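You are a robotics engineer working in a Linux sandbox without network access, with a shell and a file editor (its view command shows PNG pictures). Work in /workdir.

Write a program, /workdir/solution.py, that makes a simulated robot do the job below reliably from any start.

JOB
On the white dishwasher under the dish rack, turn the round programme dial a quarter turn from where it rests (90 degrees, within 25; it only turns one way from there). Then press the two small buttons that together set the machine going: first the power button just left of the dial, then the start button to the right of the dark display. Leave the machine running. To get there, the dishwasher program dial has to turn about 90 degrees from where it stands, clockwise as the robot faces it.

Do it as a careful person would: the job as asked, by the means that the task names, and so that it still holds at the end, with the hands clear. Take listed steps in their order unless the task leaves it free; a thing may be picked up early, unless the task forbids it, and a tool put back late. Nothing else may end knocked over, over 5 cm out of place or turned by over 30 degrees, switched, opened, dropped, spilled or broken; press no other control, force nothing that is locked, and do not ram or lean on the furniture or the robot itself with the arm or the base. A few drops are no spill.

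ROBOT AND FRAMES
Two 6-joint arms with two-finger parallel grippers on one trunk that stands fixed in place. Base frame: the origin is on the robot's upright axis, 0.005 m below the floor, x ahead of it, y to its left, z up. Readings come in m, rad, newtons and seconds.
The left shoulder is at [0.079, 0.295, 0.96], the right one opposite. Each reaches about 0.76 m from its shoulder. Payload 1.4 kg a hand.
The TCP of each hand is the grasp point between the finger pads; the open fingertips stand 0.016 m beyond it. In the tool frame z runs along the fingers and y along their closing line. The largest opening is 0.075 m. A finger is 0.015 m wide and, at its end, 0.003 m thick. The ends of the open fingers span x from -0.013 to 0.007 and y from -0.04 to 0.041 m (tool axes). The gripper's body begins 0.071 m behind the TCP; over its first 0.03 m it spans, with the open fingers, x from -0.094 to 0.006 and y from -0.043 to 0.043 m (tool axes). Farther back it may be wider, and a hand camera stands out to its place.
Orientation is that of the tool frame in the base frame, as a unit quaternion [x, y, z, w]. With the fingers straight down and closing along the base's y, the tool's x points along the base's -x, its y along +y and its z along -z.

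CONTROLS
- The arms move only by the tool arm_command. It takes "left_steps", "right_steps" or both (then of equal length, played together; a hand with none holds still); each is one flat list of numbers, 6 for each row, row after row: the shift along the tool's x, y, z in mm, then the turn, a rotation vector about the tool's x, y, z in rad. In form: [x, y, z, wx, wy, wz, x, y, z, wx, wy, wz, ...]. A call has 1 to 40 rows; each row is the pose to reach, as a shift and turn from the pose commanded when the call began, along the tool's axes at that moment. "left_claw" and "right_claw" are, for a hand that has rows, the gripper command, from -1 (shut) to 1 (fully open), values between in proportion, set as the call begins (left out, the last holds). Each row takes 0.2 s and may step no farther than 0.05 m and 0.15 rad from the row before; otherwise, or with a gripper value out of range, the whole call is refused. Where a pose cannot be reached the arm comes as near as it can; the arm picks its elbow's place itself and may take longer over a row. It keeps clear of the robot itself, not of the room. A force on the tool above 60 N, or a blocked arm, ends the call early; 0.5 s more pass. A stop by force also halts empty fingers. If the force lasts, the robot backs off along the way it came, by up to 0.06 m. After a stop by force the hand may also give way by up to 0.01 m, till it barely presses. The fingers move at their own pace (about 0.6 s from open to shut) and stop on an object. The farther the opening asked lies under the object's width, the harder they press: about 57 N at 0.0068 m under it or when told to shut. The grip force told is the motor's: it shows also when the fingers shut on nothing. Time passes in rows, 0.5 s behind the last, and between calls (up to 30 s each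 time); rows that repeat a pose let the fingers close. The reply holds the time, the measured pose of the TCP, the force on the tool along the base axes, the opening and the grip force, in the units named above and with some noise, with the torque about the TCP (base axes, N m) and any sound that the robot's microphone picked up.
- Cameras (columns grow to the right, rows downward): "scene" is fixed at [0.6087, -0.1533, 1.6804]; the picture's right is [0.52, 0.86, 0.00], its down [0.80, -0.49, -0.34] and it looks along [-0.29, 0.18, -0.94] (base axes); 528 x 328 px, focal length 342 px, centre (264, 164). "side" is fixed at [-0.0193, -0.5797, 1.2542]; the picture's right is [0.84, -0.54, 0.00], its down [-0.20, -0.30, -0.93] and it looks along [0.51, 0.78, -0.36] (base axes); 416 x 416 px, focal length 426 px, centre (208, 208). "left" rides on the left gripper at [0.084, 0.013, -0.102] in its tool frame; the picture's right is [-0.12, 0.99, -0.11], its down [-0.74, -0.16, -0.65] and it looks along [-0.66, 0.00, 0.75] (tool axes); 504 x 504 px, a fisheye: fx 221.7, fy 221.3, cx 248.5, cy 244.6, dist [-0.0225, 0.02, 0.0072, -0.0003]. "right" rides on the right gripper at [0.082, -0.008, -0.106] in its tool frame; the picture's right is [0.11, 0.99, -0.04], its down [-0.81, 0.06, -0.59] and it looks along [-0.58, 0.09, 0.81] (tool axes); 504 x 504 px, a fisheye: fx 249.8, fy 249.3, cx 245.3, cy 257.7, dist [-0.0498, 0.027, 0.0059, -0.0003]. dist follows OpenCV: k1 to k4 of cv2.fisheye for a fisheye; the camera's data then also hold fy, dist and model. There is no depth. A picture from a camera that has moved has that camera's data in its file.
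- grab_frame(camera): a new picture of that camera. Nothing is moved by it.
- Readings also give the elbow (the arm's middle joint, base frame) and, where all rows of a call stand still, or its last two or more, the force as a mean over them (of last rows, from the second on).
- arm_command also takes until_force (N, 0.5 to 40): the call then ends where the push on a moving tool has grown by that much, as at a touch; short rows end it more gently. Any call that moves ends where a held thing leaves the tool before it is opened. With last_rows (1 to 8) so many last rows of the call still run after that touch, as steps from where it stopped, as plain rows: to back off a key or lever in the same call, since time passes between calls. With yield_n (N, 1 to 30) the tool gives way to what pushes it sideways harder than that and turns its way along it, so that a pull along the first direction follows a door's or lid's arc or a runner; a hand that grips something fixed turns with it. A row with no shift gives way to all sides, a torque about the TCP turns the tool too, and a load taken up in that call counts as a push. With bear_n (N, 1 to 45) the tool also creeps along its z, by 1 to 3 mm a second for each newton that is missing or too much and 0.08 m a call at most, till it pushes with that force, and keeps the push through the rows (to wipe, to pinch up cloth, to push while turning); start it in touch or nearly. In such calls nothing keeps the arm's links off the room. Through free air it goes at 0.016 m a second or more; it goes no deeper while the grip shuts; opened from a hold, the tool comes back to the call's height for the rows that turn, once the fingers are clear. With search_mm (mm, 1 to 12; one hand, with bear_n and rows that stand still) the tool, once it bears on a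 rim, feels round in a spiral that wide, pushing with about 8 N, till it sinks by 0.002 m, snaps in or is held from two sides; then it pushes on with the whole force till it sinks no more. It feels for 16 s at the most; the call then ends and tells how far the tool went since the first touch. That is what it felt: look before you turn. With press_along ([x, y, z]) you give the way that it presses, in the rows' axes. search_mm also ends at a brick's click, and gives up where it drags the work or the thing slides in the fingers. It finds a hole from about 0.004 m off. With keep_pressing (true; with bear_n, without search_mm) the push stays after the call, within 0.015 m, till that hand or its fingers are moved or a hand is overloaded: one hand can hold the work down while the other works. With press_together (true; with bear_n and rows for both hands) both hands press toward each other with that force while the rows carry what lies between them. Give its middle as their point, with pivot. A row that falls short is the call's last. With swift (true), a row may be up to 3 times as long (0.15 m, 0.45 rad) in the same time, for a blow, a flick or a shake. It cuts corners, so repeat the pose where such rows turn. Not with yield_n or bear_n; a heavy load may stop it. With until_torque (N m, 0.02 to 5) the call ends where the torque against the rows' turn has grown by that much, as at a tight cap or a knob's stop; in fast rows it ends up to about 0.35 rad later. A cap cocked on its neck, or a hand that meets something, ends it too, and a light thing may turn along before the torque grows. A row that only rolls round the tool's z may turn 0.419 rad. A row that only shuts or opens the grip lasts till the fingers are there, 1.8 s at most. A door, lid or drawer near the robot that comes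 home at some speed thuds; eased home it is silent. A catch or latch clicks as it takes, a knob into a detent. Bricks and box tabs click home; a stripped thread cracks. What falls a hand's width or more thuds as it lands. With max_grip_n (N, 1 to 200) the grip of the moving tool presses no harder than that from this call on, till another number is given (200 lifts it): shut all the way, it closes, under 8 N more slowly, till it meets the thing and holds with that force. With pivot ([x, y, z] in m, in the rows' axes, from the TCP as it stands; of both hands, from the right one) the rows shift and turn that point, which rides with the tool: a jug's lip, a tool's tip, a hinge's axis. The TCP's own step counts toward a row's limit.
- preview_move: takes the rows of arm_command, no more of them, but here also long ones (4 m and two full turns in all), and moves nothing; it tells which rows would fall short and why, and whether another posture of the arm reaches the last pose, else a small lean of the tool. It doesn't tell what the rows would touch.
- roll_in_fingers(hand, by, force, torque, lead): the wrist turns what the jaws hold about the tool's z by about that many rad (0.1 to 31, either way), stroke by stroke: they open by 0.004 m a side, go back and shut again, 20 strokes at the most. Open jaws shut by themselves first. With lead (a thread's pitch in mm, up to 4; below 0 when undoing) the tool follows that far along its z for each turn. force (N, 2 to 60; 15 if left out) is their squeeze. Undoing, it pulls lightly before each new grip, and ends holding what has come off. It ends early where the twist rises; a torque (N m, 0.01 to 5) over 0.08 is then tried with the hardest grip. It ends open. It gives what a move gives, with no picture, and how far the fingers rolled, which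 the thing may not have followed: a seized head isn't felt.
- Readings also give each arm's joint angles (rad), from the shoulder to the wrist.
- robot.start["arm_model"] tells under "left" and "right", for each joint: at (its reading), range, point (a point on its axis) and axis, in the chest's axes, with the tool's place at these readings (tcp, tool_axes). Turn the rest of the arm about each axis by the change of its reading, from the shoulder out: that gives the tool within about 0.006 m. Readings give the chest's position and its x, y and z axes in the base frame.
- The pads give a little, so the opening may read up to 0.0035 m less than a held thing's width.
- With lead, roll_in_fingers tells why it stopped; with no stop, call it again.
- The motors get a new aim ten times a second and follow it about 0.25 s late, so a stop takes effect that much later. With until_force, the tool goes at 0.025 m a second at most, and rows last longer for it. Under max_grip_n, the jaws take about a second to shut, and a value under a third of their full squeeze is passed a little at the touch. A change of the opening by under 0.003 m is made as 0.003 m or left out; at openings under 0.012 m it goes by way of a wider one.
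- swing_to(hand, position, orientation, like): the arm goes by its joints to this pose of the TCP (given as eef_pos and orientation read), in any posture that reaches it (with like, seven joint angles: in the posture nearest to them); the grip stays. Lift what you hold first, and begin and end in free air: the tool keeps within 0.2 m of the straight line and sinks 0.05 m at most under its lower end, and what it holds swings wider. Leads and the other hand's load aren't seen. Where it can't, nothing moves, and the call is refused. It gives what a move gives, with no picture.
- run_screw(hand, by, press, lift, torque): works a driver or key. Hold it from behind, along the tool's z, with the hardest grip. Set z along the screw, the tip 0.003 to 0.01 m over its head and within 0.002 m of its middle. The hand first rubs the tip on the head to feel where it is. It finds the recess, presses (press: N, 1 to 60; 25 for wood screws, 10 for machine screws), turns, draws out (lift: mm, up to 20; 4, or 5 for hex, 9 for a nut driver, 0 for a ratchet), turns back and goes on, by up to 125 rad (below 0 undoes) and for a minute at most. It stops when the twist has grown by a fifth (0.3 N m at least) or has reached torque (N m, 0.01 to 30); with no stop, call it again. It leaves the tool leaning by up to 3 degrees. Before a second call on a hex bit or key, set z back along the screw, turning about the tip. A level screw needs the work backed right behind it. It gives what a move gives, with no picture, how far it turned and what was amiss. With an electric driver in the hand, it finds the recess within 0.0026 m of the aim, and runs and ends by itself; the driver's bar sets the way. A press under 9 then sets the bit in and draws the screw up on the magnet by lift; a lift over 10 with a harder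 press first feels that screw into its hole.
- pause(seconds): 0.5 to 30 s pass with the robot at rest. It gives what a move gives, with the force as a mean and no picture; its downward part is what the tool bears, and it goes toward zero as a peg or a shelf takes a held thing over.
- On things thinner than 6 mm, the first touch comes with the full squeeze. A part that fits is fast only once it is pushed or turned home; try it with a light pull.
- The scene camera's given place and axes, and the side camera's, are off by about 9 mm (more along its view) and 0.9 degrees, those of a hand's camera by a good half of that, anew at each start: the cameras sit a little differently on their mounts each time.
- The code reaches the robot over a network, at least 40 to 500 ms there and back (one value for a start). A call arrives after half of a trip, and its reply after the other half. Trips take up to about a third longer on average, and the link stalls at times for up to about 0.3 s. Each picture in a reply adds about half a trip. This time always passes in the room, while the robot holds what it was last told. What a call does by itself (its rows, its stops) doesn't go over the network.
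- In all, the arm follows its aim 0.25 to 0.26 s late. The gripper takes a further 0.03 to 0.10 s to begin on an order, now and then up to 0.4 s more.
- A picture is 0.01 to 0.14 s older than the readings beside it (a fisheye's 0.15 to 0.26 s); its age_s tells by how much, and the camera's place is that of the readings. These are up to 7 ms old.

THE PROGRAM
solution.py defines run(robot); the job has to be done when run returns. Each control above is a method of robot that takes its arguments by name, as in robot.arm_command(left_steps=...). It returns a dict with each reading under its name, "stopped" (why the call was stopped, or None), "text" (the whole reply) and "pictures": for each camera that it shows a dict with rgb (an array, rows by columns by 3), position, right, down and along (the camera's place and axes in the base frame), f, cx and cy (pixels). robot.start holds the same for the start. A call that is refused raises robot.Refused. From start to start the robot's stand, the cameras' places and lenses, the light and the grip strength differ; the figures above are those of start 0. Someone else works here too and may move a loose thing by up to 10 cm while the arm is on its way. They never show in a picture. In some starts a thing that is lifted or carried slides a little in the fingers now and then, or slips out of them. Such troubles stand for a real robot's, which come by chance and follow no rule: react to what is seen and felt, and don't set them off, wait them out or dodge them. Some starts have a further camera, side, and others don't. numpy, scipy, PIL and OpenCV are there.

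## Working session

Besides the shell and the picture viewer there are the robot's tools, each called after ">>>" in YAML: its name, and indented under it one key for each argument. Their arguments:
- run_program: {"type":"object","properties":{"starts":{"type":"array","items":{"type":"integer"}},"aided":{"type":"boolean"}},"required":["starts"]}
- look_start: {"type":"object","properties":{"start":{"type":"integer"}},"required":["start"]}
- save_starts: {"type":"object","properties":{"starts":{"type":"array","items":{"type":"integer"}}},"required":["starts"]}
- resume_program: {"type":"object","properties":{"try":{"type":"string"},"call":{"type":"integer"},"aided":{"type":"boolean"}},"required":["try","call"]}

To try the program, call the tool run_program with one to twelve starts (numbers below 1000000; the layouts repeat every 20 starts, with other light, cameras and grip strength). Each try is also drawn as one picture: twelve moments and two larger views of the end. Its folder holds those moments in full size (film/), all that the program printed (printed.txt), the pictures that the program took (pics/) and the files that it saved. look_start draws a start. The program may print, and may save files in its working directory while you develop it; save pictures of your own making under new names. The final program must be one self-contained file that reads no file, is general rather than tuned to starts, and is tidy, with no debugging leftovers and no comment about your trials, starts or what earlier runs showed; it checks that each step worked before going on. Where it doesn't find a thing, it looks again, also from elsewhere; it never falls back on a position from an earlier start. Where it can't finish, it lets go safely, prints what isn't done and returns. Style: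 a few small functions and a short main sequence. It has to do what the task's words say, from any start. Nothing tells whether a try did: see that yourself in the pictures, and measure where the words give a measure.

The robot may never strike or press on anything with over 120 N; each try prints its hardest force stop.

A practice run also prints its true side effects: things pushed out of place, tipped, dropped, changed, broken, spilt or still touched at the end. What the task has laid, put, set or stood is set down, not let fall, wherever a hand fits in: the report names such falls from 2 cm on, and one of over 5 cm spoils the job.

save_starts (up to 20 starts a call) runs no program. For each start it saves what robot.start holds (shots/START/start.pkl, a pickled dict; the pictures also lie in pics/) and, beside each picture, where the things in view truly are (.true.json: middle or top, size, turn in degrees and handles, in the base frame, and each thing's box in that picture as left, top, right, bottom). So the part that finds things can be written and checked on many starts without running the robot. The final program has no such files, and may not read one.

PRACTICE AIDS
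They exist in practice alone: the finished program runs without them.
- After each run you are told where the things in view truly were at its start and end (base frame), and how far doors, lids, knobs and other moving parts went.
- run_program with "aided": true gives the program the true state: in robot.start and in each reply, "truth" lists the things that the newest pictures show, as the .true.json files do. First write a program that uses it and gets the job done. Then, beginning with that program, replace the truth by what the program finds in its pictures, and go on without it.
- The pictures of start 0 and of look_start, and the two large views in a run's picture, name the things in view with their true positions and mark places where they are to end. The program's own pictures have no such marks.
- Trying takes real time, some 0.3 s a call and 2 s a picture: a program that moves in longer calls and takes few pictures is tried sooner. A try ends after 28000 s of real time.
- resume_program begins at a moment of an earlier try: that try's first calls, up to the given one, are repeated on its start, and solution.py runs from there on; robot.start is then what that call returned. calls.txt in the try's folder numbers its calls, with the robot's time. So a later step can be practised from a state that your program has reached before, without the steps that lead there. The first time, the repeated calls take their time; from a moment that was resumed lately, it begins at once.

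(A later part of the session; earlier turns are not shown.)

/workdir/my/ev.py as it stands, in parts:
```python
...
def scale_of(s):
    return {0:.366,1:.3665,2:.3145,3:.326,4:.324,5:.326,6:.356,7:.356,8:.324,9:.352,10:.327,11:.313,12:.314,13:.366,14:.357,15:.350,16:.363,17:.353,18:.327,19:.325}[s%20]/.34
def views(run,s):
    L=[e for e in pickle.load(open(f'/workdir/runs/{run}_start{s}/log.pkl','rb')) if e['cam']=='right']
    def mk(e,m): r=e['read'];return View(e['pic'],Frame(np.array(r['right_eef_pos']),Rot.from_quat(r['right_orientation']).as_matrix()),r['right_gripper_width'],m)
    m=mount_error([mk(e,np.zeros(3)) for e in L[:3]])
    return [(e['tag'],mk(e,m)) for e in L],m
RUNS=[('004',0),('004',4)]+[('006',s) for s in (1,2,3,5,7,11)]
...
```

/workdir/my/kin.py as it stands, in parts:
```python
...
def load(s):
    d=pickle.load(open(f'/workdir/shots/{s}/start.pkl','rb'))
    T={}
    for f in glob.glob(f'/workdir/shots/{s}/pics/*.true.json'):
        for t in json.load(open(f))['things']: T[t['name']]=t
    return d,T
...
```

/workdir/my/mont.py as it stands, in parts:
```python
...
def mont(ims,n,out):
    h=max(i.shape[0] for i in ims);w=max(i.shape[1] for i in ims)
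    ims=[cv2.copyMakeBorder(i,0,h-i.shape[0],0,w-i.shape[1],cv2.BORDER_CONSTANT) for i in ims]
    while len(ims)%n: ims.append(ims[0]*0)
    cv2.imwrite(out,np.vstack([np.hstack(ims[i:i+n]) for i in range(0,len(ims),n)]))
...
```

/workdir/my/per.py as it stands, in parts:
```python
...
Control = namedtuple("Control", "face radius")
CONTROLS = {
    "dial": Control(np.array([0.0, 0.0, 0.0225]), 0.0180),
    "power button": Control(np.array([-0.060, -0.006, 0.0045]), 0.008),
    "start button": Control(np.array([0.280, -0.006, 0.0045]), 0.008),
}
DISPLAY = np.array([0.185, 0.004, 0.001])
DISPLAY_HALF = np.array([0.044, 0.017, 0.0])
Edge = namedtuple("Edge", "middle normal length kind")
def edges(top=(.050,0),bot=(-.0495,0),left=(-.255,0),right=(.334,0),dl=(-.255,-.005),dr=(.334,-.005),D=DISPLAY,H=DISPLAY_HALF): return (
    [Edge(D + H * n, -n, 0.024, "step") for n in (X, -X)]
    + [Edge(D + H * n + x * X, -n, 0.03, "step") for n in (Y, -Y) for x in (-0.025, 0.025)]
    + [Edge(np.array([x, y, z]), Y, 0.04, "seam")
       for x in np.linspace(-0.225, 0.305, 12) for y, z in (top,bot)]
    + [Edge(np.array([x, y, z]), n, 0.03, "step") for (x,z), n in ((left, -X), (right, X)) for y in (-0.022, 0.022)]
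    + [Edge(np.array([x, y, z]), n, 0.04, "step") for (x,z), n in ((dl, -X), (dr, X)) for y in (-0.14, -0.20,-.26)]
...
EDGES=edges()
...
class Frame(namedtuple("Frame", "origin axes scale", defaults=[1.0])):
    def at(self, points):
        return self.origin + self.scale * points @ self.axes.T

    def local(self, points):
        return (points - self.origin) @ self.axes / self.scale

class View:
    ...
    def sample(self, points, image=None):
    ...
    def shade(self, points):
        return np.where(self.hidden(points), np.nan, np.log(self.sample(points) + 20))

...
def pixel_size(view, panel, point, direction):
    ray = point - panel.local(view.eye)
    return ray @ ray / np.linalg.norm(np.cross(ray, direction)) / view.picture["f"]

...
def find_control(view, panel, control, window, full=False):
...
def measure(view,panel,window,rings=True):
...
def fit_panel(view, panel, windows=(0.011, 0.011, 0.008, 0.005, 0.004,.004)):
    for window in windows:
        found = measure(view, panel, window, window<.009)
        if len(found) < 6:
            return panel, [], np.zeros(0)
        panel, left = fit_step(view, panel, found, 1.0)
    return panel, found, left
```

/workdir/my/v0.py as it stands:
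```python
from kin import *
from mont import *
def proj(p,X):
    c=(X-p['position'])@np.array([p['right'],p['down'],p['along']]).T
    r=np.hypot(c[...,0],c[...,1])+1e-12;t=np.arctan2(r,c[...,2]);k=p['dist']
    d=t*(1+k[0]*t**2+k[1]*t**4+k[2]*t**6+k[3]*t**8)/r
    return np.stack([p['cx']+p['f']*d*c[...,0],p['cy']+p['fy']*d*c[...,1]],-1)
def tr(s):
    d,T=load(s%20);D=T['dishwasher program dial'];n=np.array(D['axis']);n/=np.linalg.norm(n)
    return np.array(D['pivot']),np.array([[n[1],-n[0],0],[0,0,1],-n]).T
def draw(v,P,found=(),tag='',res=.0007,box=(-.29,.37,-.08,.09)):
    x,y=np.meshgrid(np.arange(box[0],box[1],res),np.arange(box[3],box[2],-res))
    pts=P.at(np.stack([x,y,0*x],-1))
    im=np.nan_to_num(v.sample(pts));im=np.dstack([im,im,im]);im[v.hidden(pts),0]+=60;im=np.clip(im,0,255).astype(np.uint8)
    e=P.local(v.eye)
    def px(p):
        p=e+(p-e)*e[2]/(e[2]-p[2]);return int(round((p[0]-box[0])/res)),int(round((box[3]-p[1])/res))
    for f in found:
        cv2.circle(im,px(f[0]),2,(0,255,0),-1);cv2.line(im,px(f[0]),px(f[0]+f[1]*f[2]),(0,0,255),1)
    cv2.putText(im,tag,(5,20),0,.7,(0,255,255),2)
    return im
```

View /workdir/my/m.png

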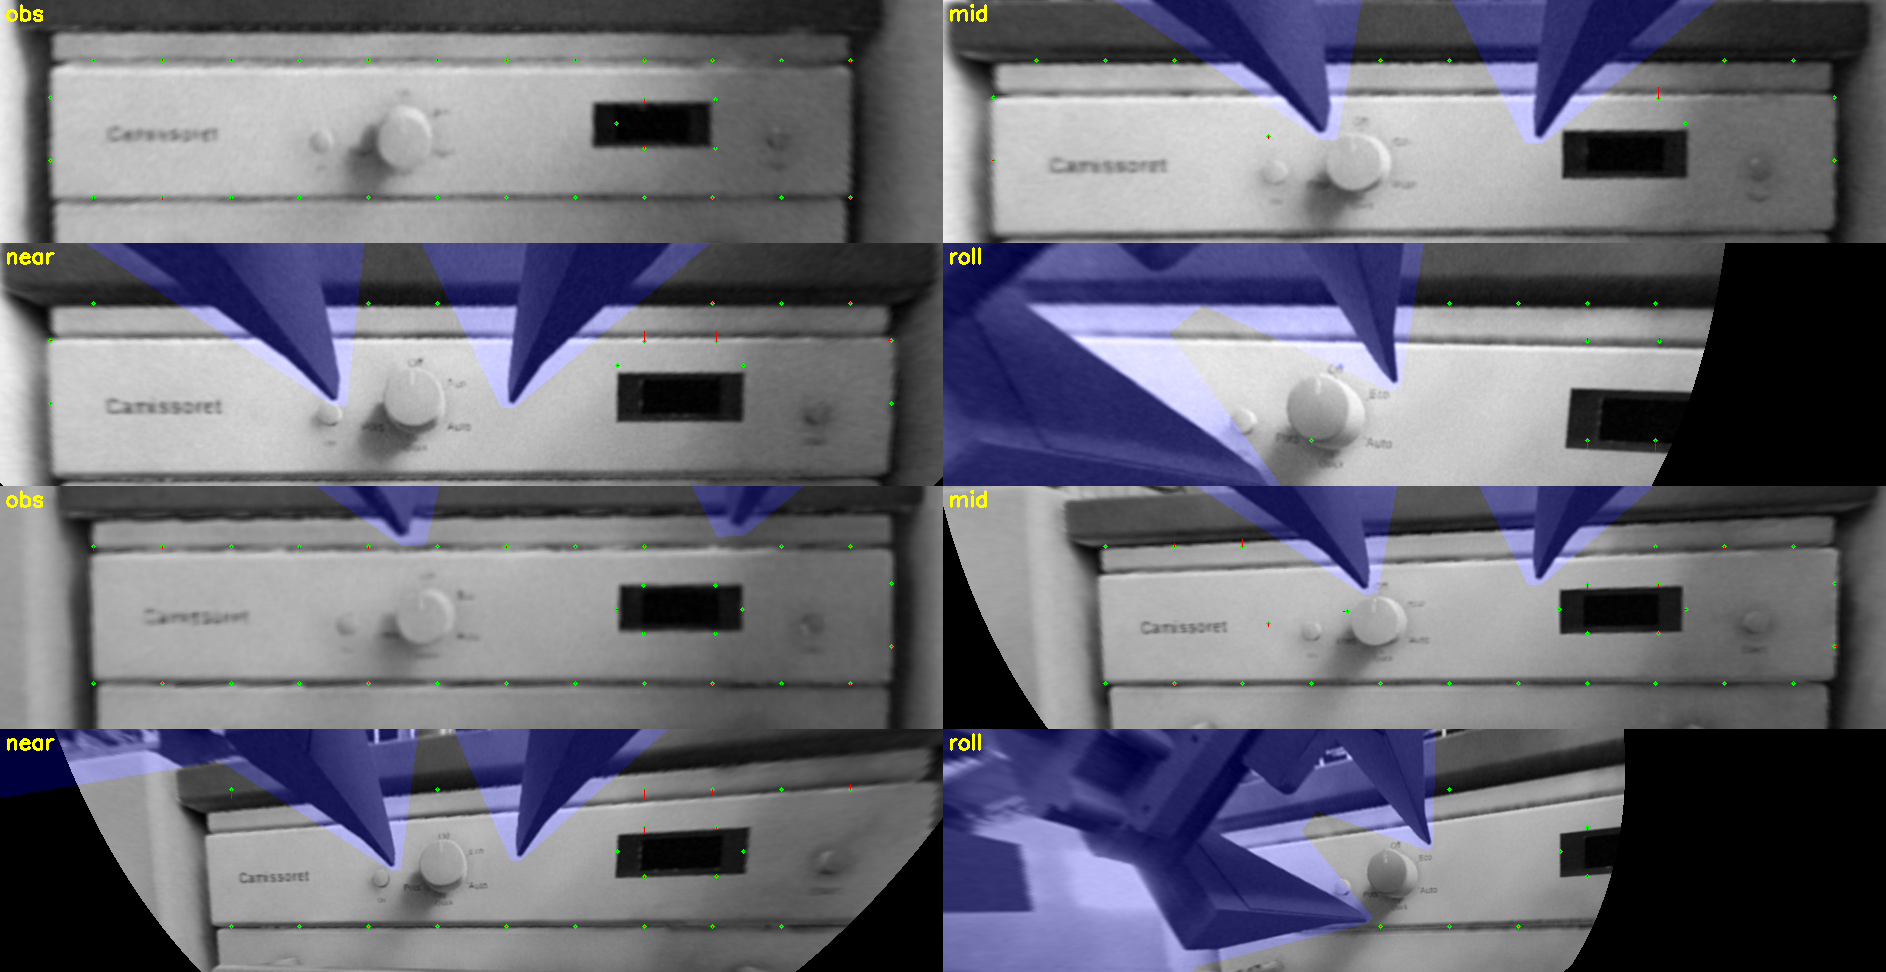

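```bash
cd /workdir/my && sed -i 's/top=(.048,0),bot=(-.048,0)/top=(.050,0),bot=(-.0495,0)/' per.py && cat > ev2.py <<'E'
from ev import *
def multi(v,P0,full):
    best=-1
    S=[(0,0,0)]+[(dx,dy,dz) for dx in (-.012,0,.012) for dy in (-.03,-.015,0,.015,.03) for dz in ((-.012,0,.012) if full else (0,))]
    for d in S:
        P,f,l=fit_panel(v,Frame(P0.at(np.array(d)),P0.axes,P0.scale))
        vis=sum(np.isfinite(v.shade(P.at(e.middle[None]))).all() and pixel_size(v,P,e.middle,e.normal)<.004 for e in EDGES)
        sc=(abs(l)<1.2).sum()
        if sc>best: best=sc;out=P,f,l,vis
        if not full and sc>.85*vis and sc>12: break
    return out
if __name__=='__main__':
  out={}
  for run,s in RUNS:
    V,m=views(run,s);pv,B=tr(s);T=Frame(pv,B,scale_of(s));P=T
    for i,(t,v) in enumerate(V):
        if t[:3]=='end' or t in('Pclick','Sclick','Pmore','Smore'):continue
        P,f,l,vis=multi(v,P,i==0);out[run,s,t]=P
        tip=v.tool.at(.016*Z)
        if (s in (3,7) and t in 'obs mid near roll grip turn2 check P0 P12 D S0 S12'.split()) or t in('obs','S12','S2'):print(s,t.ljust(7),vis,len(l),(abs(l)<1).sum(),'tip',((P.local(tip)-T.local(tip))*T.scale*1000).round(1),'cam',((P.local(v.eye)-T.local(v.eye))*T.scale*1000).round(1),'rot',np.degrees(Rot.from_matrix(P.axes.T@B).as_rotvec()).round(1))
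  pickle.dump(out,open('fits.pkl','wb'))
E
time python3 ev2.py
```

```text
0 obs     38 41 35 tip [ 4.8 -7.   1.8] cam [ 3.5 -2.9  2.3] rot [-1.3 -0.7  2.2]
0 S2      14 14 14 tip [-3.  -8.5 -1.2] cam [-6.1 -4.  -0.3] rot [-2.1 -1.6  0.7]
4 obs     40 42 38 tip [  9.6 -18.5   3.8] cam [  1.9 -11.7   4.4] rot [-2.8 -3.  -1.7]
4 S2      16 14 14 tip [  0.8 -18.3  -0.4] cam [ -7.5 -10.9   0.1] rot [-2.1 -2.1 -4.1]
1 obs     39 40 40 tip [ 3.4 -7.1  5. ] cam [ 3.8 -5.3  5.2] rot [-1.   0.4 -1.2]
1 S12     9 10 10 tip [ 68.1 -11.6   4.8] cam [ 57.  -20.4  -3.8] rot [ 5.  -3.8 -2.5]
2 obs     39 39 38 tip [ 2.1 -3.1  7.1] cam [ 4.3 -7.1  6. ] rot [1.5 0.8 0.1]
2 S12     17 18 12 tip [1.  2.2 5.1] cam [ 5.1 -2.7  3.2] rot [2.  1.3 0.9]
3 obs     39 40 38 tip [ 15.8 -19.5   6.4] cam [ 12.4 -11.8   7.7] rot [-3.2 -1.4  0.1]
3 mid     34 36 31 tip [  7.9 -15.3   3.3] cam [ 4.8 -7.8  5. ] rot [-3.2 -1.1 -1.3]
3 near    30 34 27 tip [ 11.3 -16.1   2.8] cam [ 8.  -9.   5.6] rot [-3.2 -1.1 -1. ]
3 roll    15 17 12 tip [ 15.5 -20.9   4.2] cam [ 17.3 -18.3   3.8] rot [-1.1  0.8  0.3]
3 grip    14 12 11 tip [ 11.4 -20.9   5. ] cam [  8.  -18.7   7.3] rot [-1.6 -1.3 -1.1]
3 turn2   10 12 12 tip [ 18.5 -16.4  -6.6] cam [ 16.4 -17.5  -7.6] rot [ 0.9 -0.1 -1.7]
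3 check   28 27 22 tip [ 10.5 -19.5   0.5] cam [  6.6 -19.9   0.8] rot [ 0.  -1.2 -1.2]
3 P0      28 30 26 tip [ 10.9 -20.8   3.4] cam [  7.4 -19.4   4.2] rot [-0.7 -1.4 -0.5]
3 P12     26 28 23 tip [ 10.8 -19.5   2.7] cam [  8.2 -19.4   3. ] rot [-0.1 -1.  -0.4]
3 D       23 22 15 tip [  3.7 -17.3   1.7] cam [  2.  -11.8   3.7] rot [-2.4 -0.1 -1.8]
3 S0      15 14 13 tip [  1.6 -17.3  -5.7] cam [ -1.6 -10.7  -3.5] rot [-2.4 -0.2 -2.7]
3 S12     13 12 12 tip [  3.1 -16.8  -5. ] cam [ -2.6 -10.   -3.4] rot [-2.4 -1.3 -3. ]
5 obs     39 41 40 tip [-1.5  1.7  6.3] cam [-0.  -2.2  5.5] rot [ 1.6  0.8 -0.9]
5 S12     13 11 8 tip [57.6  3.9  4.3] cam [ 58.4 -12.9  -6.3] rot [ 8.5  0.7 -0.4]
7 obs     40 42 42 tip [  8.6 -11.5   0.9] cam [10.8 -6.9  1.6] rot [-2.   0.8  1.1]
7 mid     34 37 32 tip [ 12.  -15.1   3.8] cam [ 13.5 -10.9   4.7] rot [-1.7  0.3  1.5]
7 near    29 30 25 tip [ 12.1 -17.    2.7] cam [ 14.  -14.5   3.5] rot [-1.   0.2  1.8]
7 roll    16 16 12 tip [ 13.4 -15.9   2.3] cam [15.7 -9.6  2.9] rot [-1.9  0.5  2.2]
7 grip    14 10 9 tip [ 14.5 -14.8   1.2] cam [15.8 -7.9  2.5] rot [-2.4  0.1  1.8]
7 turn2   10 12 12 tip [ 23.5 -19.5  -0.6] cam [ 25.9 -20.5  -0.5] rot [0.1 0.3 1.6]
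7 check   28 29 22 tip [ 11.2 -22.7   1.6] cam [ 13.1 -25.4   0.4] rot [1.3 0.1 1.7]
7 P0      29 29 25 tip [ 13.4 -24.5   1.2] cam [ 16.3 -27.5  -0.3] rot [1.5 0.4 2.3]
7 P12     23 23 19 tip [ 10.7 -19.9   2.2] cam [ 13.6 -20.3   1.9] rot [0.3 0.3 2.3]
7 D       29 32 24 tip [  8.1 -13.6   2.4] cam [10.4 -9.4  3.9] rot [-1.9  0.7  1.1]
7 S0      22 23 18 tip [  6.2 -13.7  -1. ] cam [ 10.  -12.6   0.6] rot [-0.8  1.3  0.9]
7 S12     12 12 12 tip [  6.  -14.2   0.7] cam [ 6.8 -9.6  3. ] rot [-2.3  0.1  0.5]
11 obs     40 41 39 tip [  6. -12.   1.] cam [ 4.3 -8.1  1.7] rot [-1.6 -0.9  1.1]
11 S12     15 15 10 tip [ 0.7 -8.5 -0.8] cam [-8.6  1.1  1.9] rot [-4.1 -3.5 -1.5]
real	2m7.839s
user	2m7.437s
sys	0m0.376s
```

```bash
cd /workdir/my && cat > cal.py <<'E'
from ev import *
F=pickle.load(open('fits.pkl','rb'))
names='topy topz boty botz lx lz rx rz dlx dlz drx drz Dx Dy Dz Hx Hy dialz btnz btny'.split()
x0=np.array([.05,0,-.0495,0,-.255,0,.334,0,-.255,-.005,.334,-.005,.185,.004,.001,.044,.017,.0225,.0045,-.006])
sig=np.array([.002,.001,.002,.001,.003,.002,.003,.002,.003,.005,.003,.005,.003,.003,.0001,.003,.003,.003,.001,.0003])
def model(x):
    E=edges(x[0:2],x[2:4],x[4:6],x[6:8],x[8:10],x[10:12],x[12:15],np.r_[x[15:17],0])
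    C={'dial':Control(np.array([0,0,x[17]]),per.CONTROLS['dial'].radius),'power button':Control(np.array([-.06,x[19],x[18]]),per.CONTROLS['power button'].radius),'start button':Control(np.array([.28,x[19],x[18]]),per.CONTROLS['power button'].radius)}
    return E,C
def setm(x):
    E,C=model(x);per.EDGES[:]=E;per.CONTROLS.update(C)
data=[]
for run,s in RUNS:
    V,m=views(run,s);pv,B=tr(s);T=Frame(pv,B,scale_of(s))
    for t,v in V:
        if (run,s,t) in F:
            P=F[run,s,t];tip=v.tool.at(.016*Z)
            if np.abs(P.local(tip)-T.local(tip)).max()<.027 and t not in('grip','turn1','turn2','open','Ptouch','Stouch'): data.append([s,t,v,P])
print(len(data))
# ring radii
for name,rs in (('dial',np.arange(.0165,.0201,.0005)),('power button',np.arange(.0065,.0091,.0005)),('start button',np.arange(.0065,.0091,.0005))):
    sc=[np.mean([o[1] for o in (find_control(v,P,Control(CONTROLS[name].face,r),.003,True) for s,t,v,P in data[::2]) if o]) for r in rs]
    print(name,rs*1000,np.array(sc));per.CONTROLS[name]=Control(CONTROLS[name].face,rs[np.argmax(sc)])
x=x0.copy()
for it in range(4):
    setm(x);H=np.diag(1/sig**2);g=H@(x0-x);res={}
    Ms=[model(x+1e-4*np.eye(len(x))[k]) for k in range(len(x))]
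    for d in data:
        s,t,v,P=d;P,_,_=fit_panel(v,P,(.006,.004));d[3]=P;f=measure(v,P,.004)
        if len(f)<10:continue
        pts,nr,off=(np.array(c) for c in list(zip(*f))[:3]);pix=np.array([pixel_size(v,P,p,n) for p,n in zip(pts,nr)])
        rays=pts-P.local(v.eye);gain=nr-np.outer((nr*rays).sum(1)/rays[:,2],Z)
        J=np.c_[gain,np.cross(pts,gain)]/pix[:,None];e=off/pix;w=np.sqrt(1/(1+e**2))
        K=np.array([[gn@(((E[i].middle if isinstance(i,int) else C[i[:-1]].face)-p)/1e-4) for E,C in Ms] for (p,_,_,i),gn in zip(f,gain)])/pix[:,None]
        J*=w[:,None];K*=w[:,None];Q=np.eye(len(e))-J@np.linalg.pinv(J)
        H=H+K.T@Q@K*4;g=g+K.T@Q@(e*w)*4
        for (p,_,_,i),ee in zip(f,e):res.setdefault(i if not isinstance(i,int) or not 6<=i<30 else ('top','bot')[i%2],[]).append(ee)
    x=x+np.linalg.solve(H,g)
print({n:round(float(a)*1000,2) for n,a in zip(names,x)})
print({k:(len(r),round(float(np.median(r)),2),round(float(np.std(r)),2)) for k,r in res.items()})
E
time python3 cal.py
```

```text
82
dial [16.5 17.  17.5 18.  18.5 19.  19.5 20. ] [0.327 0.352 0.351 0.343 0.339 0.327 0.315 0.304]
power button [6.5 7.  7.5 8.  8.5 9. ] [0.3   0.301 0.309 0.306 0.306 0.304]
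start button [6.5 7.  7.5 8.  8.5 9. ] [0.283 0.3   0.307 0.323 0.318 0.313]
{'topy': 51.39, 'topz': -3.94, 'boty': -48.97, 'botz': 3.25, 'lx': -254.74, 'lz': 0.03, 'rx': 336.27, 'rz': 0.08, 'dlx': -254.62, 'dlz': -3.71, 'drx': 336.28, 'drz': -4.09, 'Dx': 185.21, 'Dy': 6.32, 'Dz': 1.01, 'Hx': 44.56, 'Hy': 17.09, 'dialz': 22.77, 'btnz': 4.13, 'btny': -6.1}
{0: (64, -0.0, 0.29), 1: (77, -0.0, 0.46), 2: (75, -0.0, 0.49), 3: (69, -0.0, 0.42), 4: (76, -0.0, 0.53), 5: (66, 0.01, 0.44), 'top': (576, -0.0, 0.26), 'bot': (707, -0.0, 0.89), 30: (46, 0.05, 0.33), 31: (46, 0.0, 0.36), 32: (44, -0.0, 0.18), 33: (50, -0.0, 0.22), 34: (34, -0.01, 0.25), 35: (24, 0.02, 0.27), 36: (16, -0.03, 0.21), 37: (40, -0.0, 0.12), 38: (27, 0.03, 0.14), 'dialX': (59, 0.0, 0.38), 'dialY': (59, 0.0, 1.0), 'power buttonX': (25, -0.45, 1.0), 'power buttonY': (25, -0.92, 1.82), 'start buttonX': (17, -0.5, 0.93), 'start buttonY': (17, 0.0, 1.23), 39: (5, -0.0, 0.05)}
real	0m22.664s
user	0m22.054s
sys	0m0.697s
```

```bash
cd /workdir/my && python3 - <<'E'
s=open('per.py').read()
s=s.replace("top=(.050,0),bot=(-.0495,0),left=(-.255,0),right=(.334,0),dl=(-.255,-.005),dr=(.334,-.005)","top=(.0514,-.004),bot=(-.049,.001),left=(-.2547,0),right=(.3363,0),dl=(-.2547,-.004),dr=(.3363,-.004)")
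s=s.replace("[0.185, 0.004, 0.001]","[0.1852, 0.0063, 0.001]").replace("[0.044, 0.017, 0.0]","[0.0446, 0.0171, 0.0]").replace("0.0225]), 0.0180","0.0228]), 0.0172").replace("-0.006, 0.0045","-0.006, 0.004")
open('per.py','w').write(s)
E
cat > dat.py <<'E'
from ev import *
F=pickle.load(open('fits.pkl','rb'))
data=[]
for run,s in RUNS:
    V,m=views(run,s);pv,B=tr(s);T=Frame(pv,B,scale_of(s))
    for t,v in V:
        if (run,s,t) in F:
            P=F[run,s,t];tip=v.tool.at(.016*Z)
            if np.abs(P.local(tip)-T.local(tip)).max()<.027 and t not in('grip','turn1','turn2','open','Ptouch','Stouch'): data.append([s,t,v,fit_panel(v,P,(.006,.004,.004))[0]])
E
python3 -c "
from dat import *
ims=[]
for name,tags,h in (('dial',('near','mid'),.03),('dial',('check','out'),.03),('dial',('roll',),.03),('power button',('near','mid'),.018),('power button',('P0','out'),.018),('start button',('S0','S'),.018),('seam',('S0','S'),.018)):
  for s0 in (0,4,1,2,3,5,7,11):
    c=[d for t in tags for d in data if d[0]==s0 and d[1]==t]
    if not c: ims.append(np.zeros((160,160),np.uint8));continue
    s,t,v,P=c[0];f=CONTROLS[name].face if name!='seam' else np.array([.25,-.049,0])
    x,y=np.meshgrid(np.linspace(-h,h,160),np.linspace(h,-h,160))
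    im=np.nan_to_num(v.sample(P.at(f+np.stack([x,y,0*x],-1))));im=np.clip((im/np.median(im)-1)*400+150,0,255).astype(np.uint8)
    im[79:81,79:81]=0;ims.append(im)
mont(ims,8,'m.png')
"
```

```text
(no output)
```

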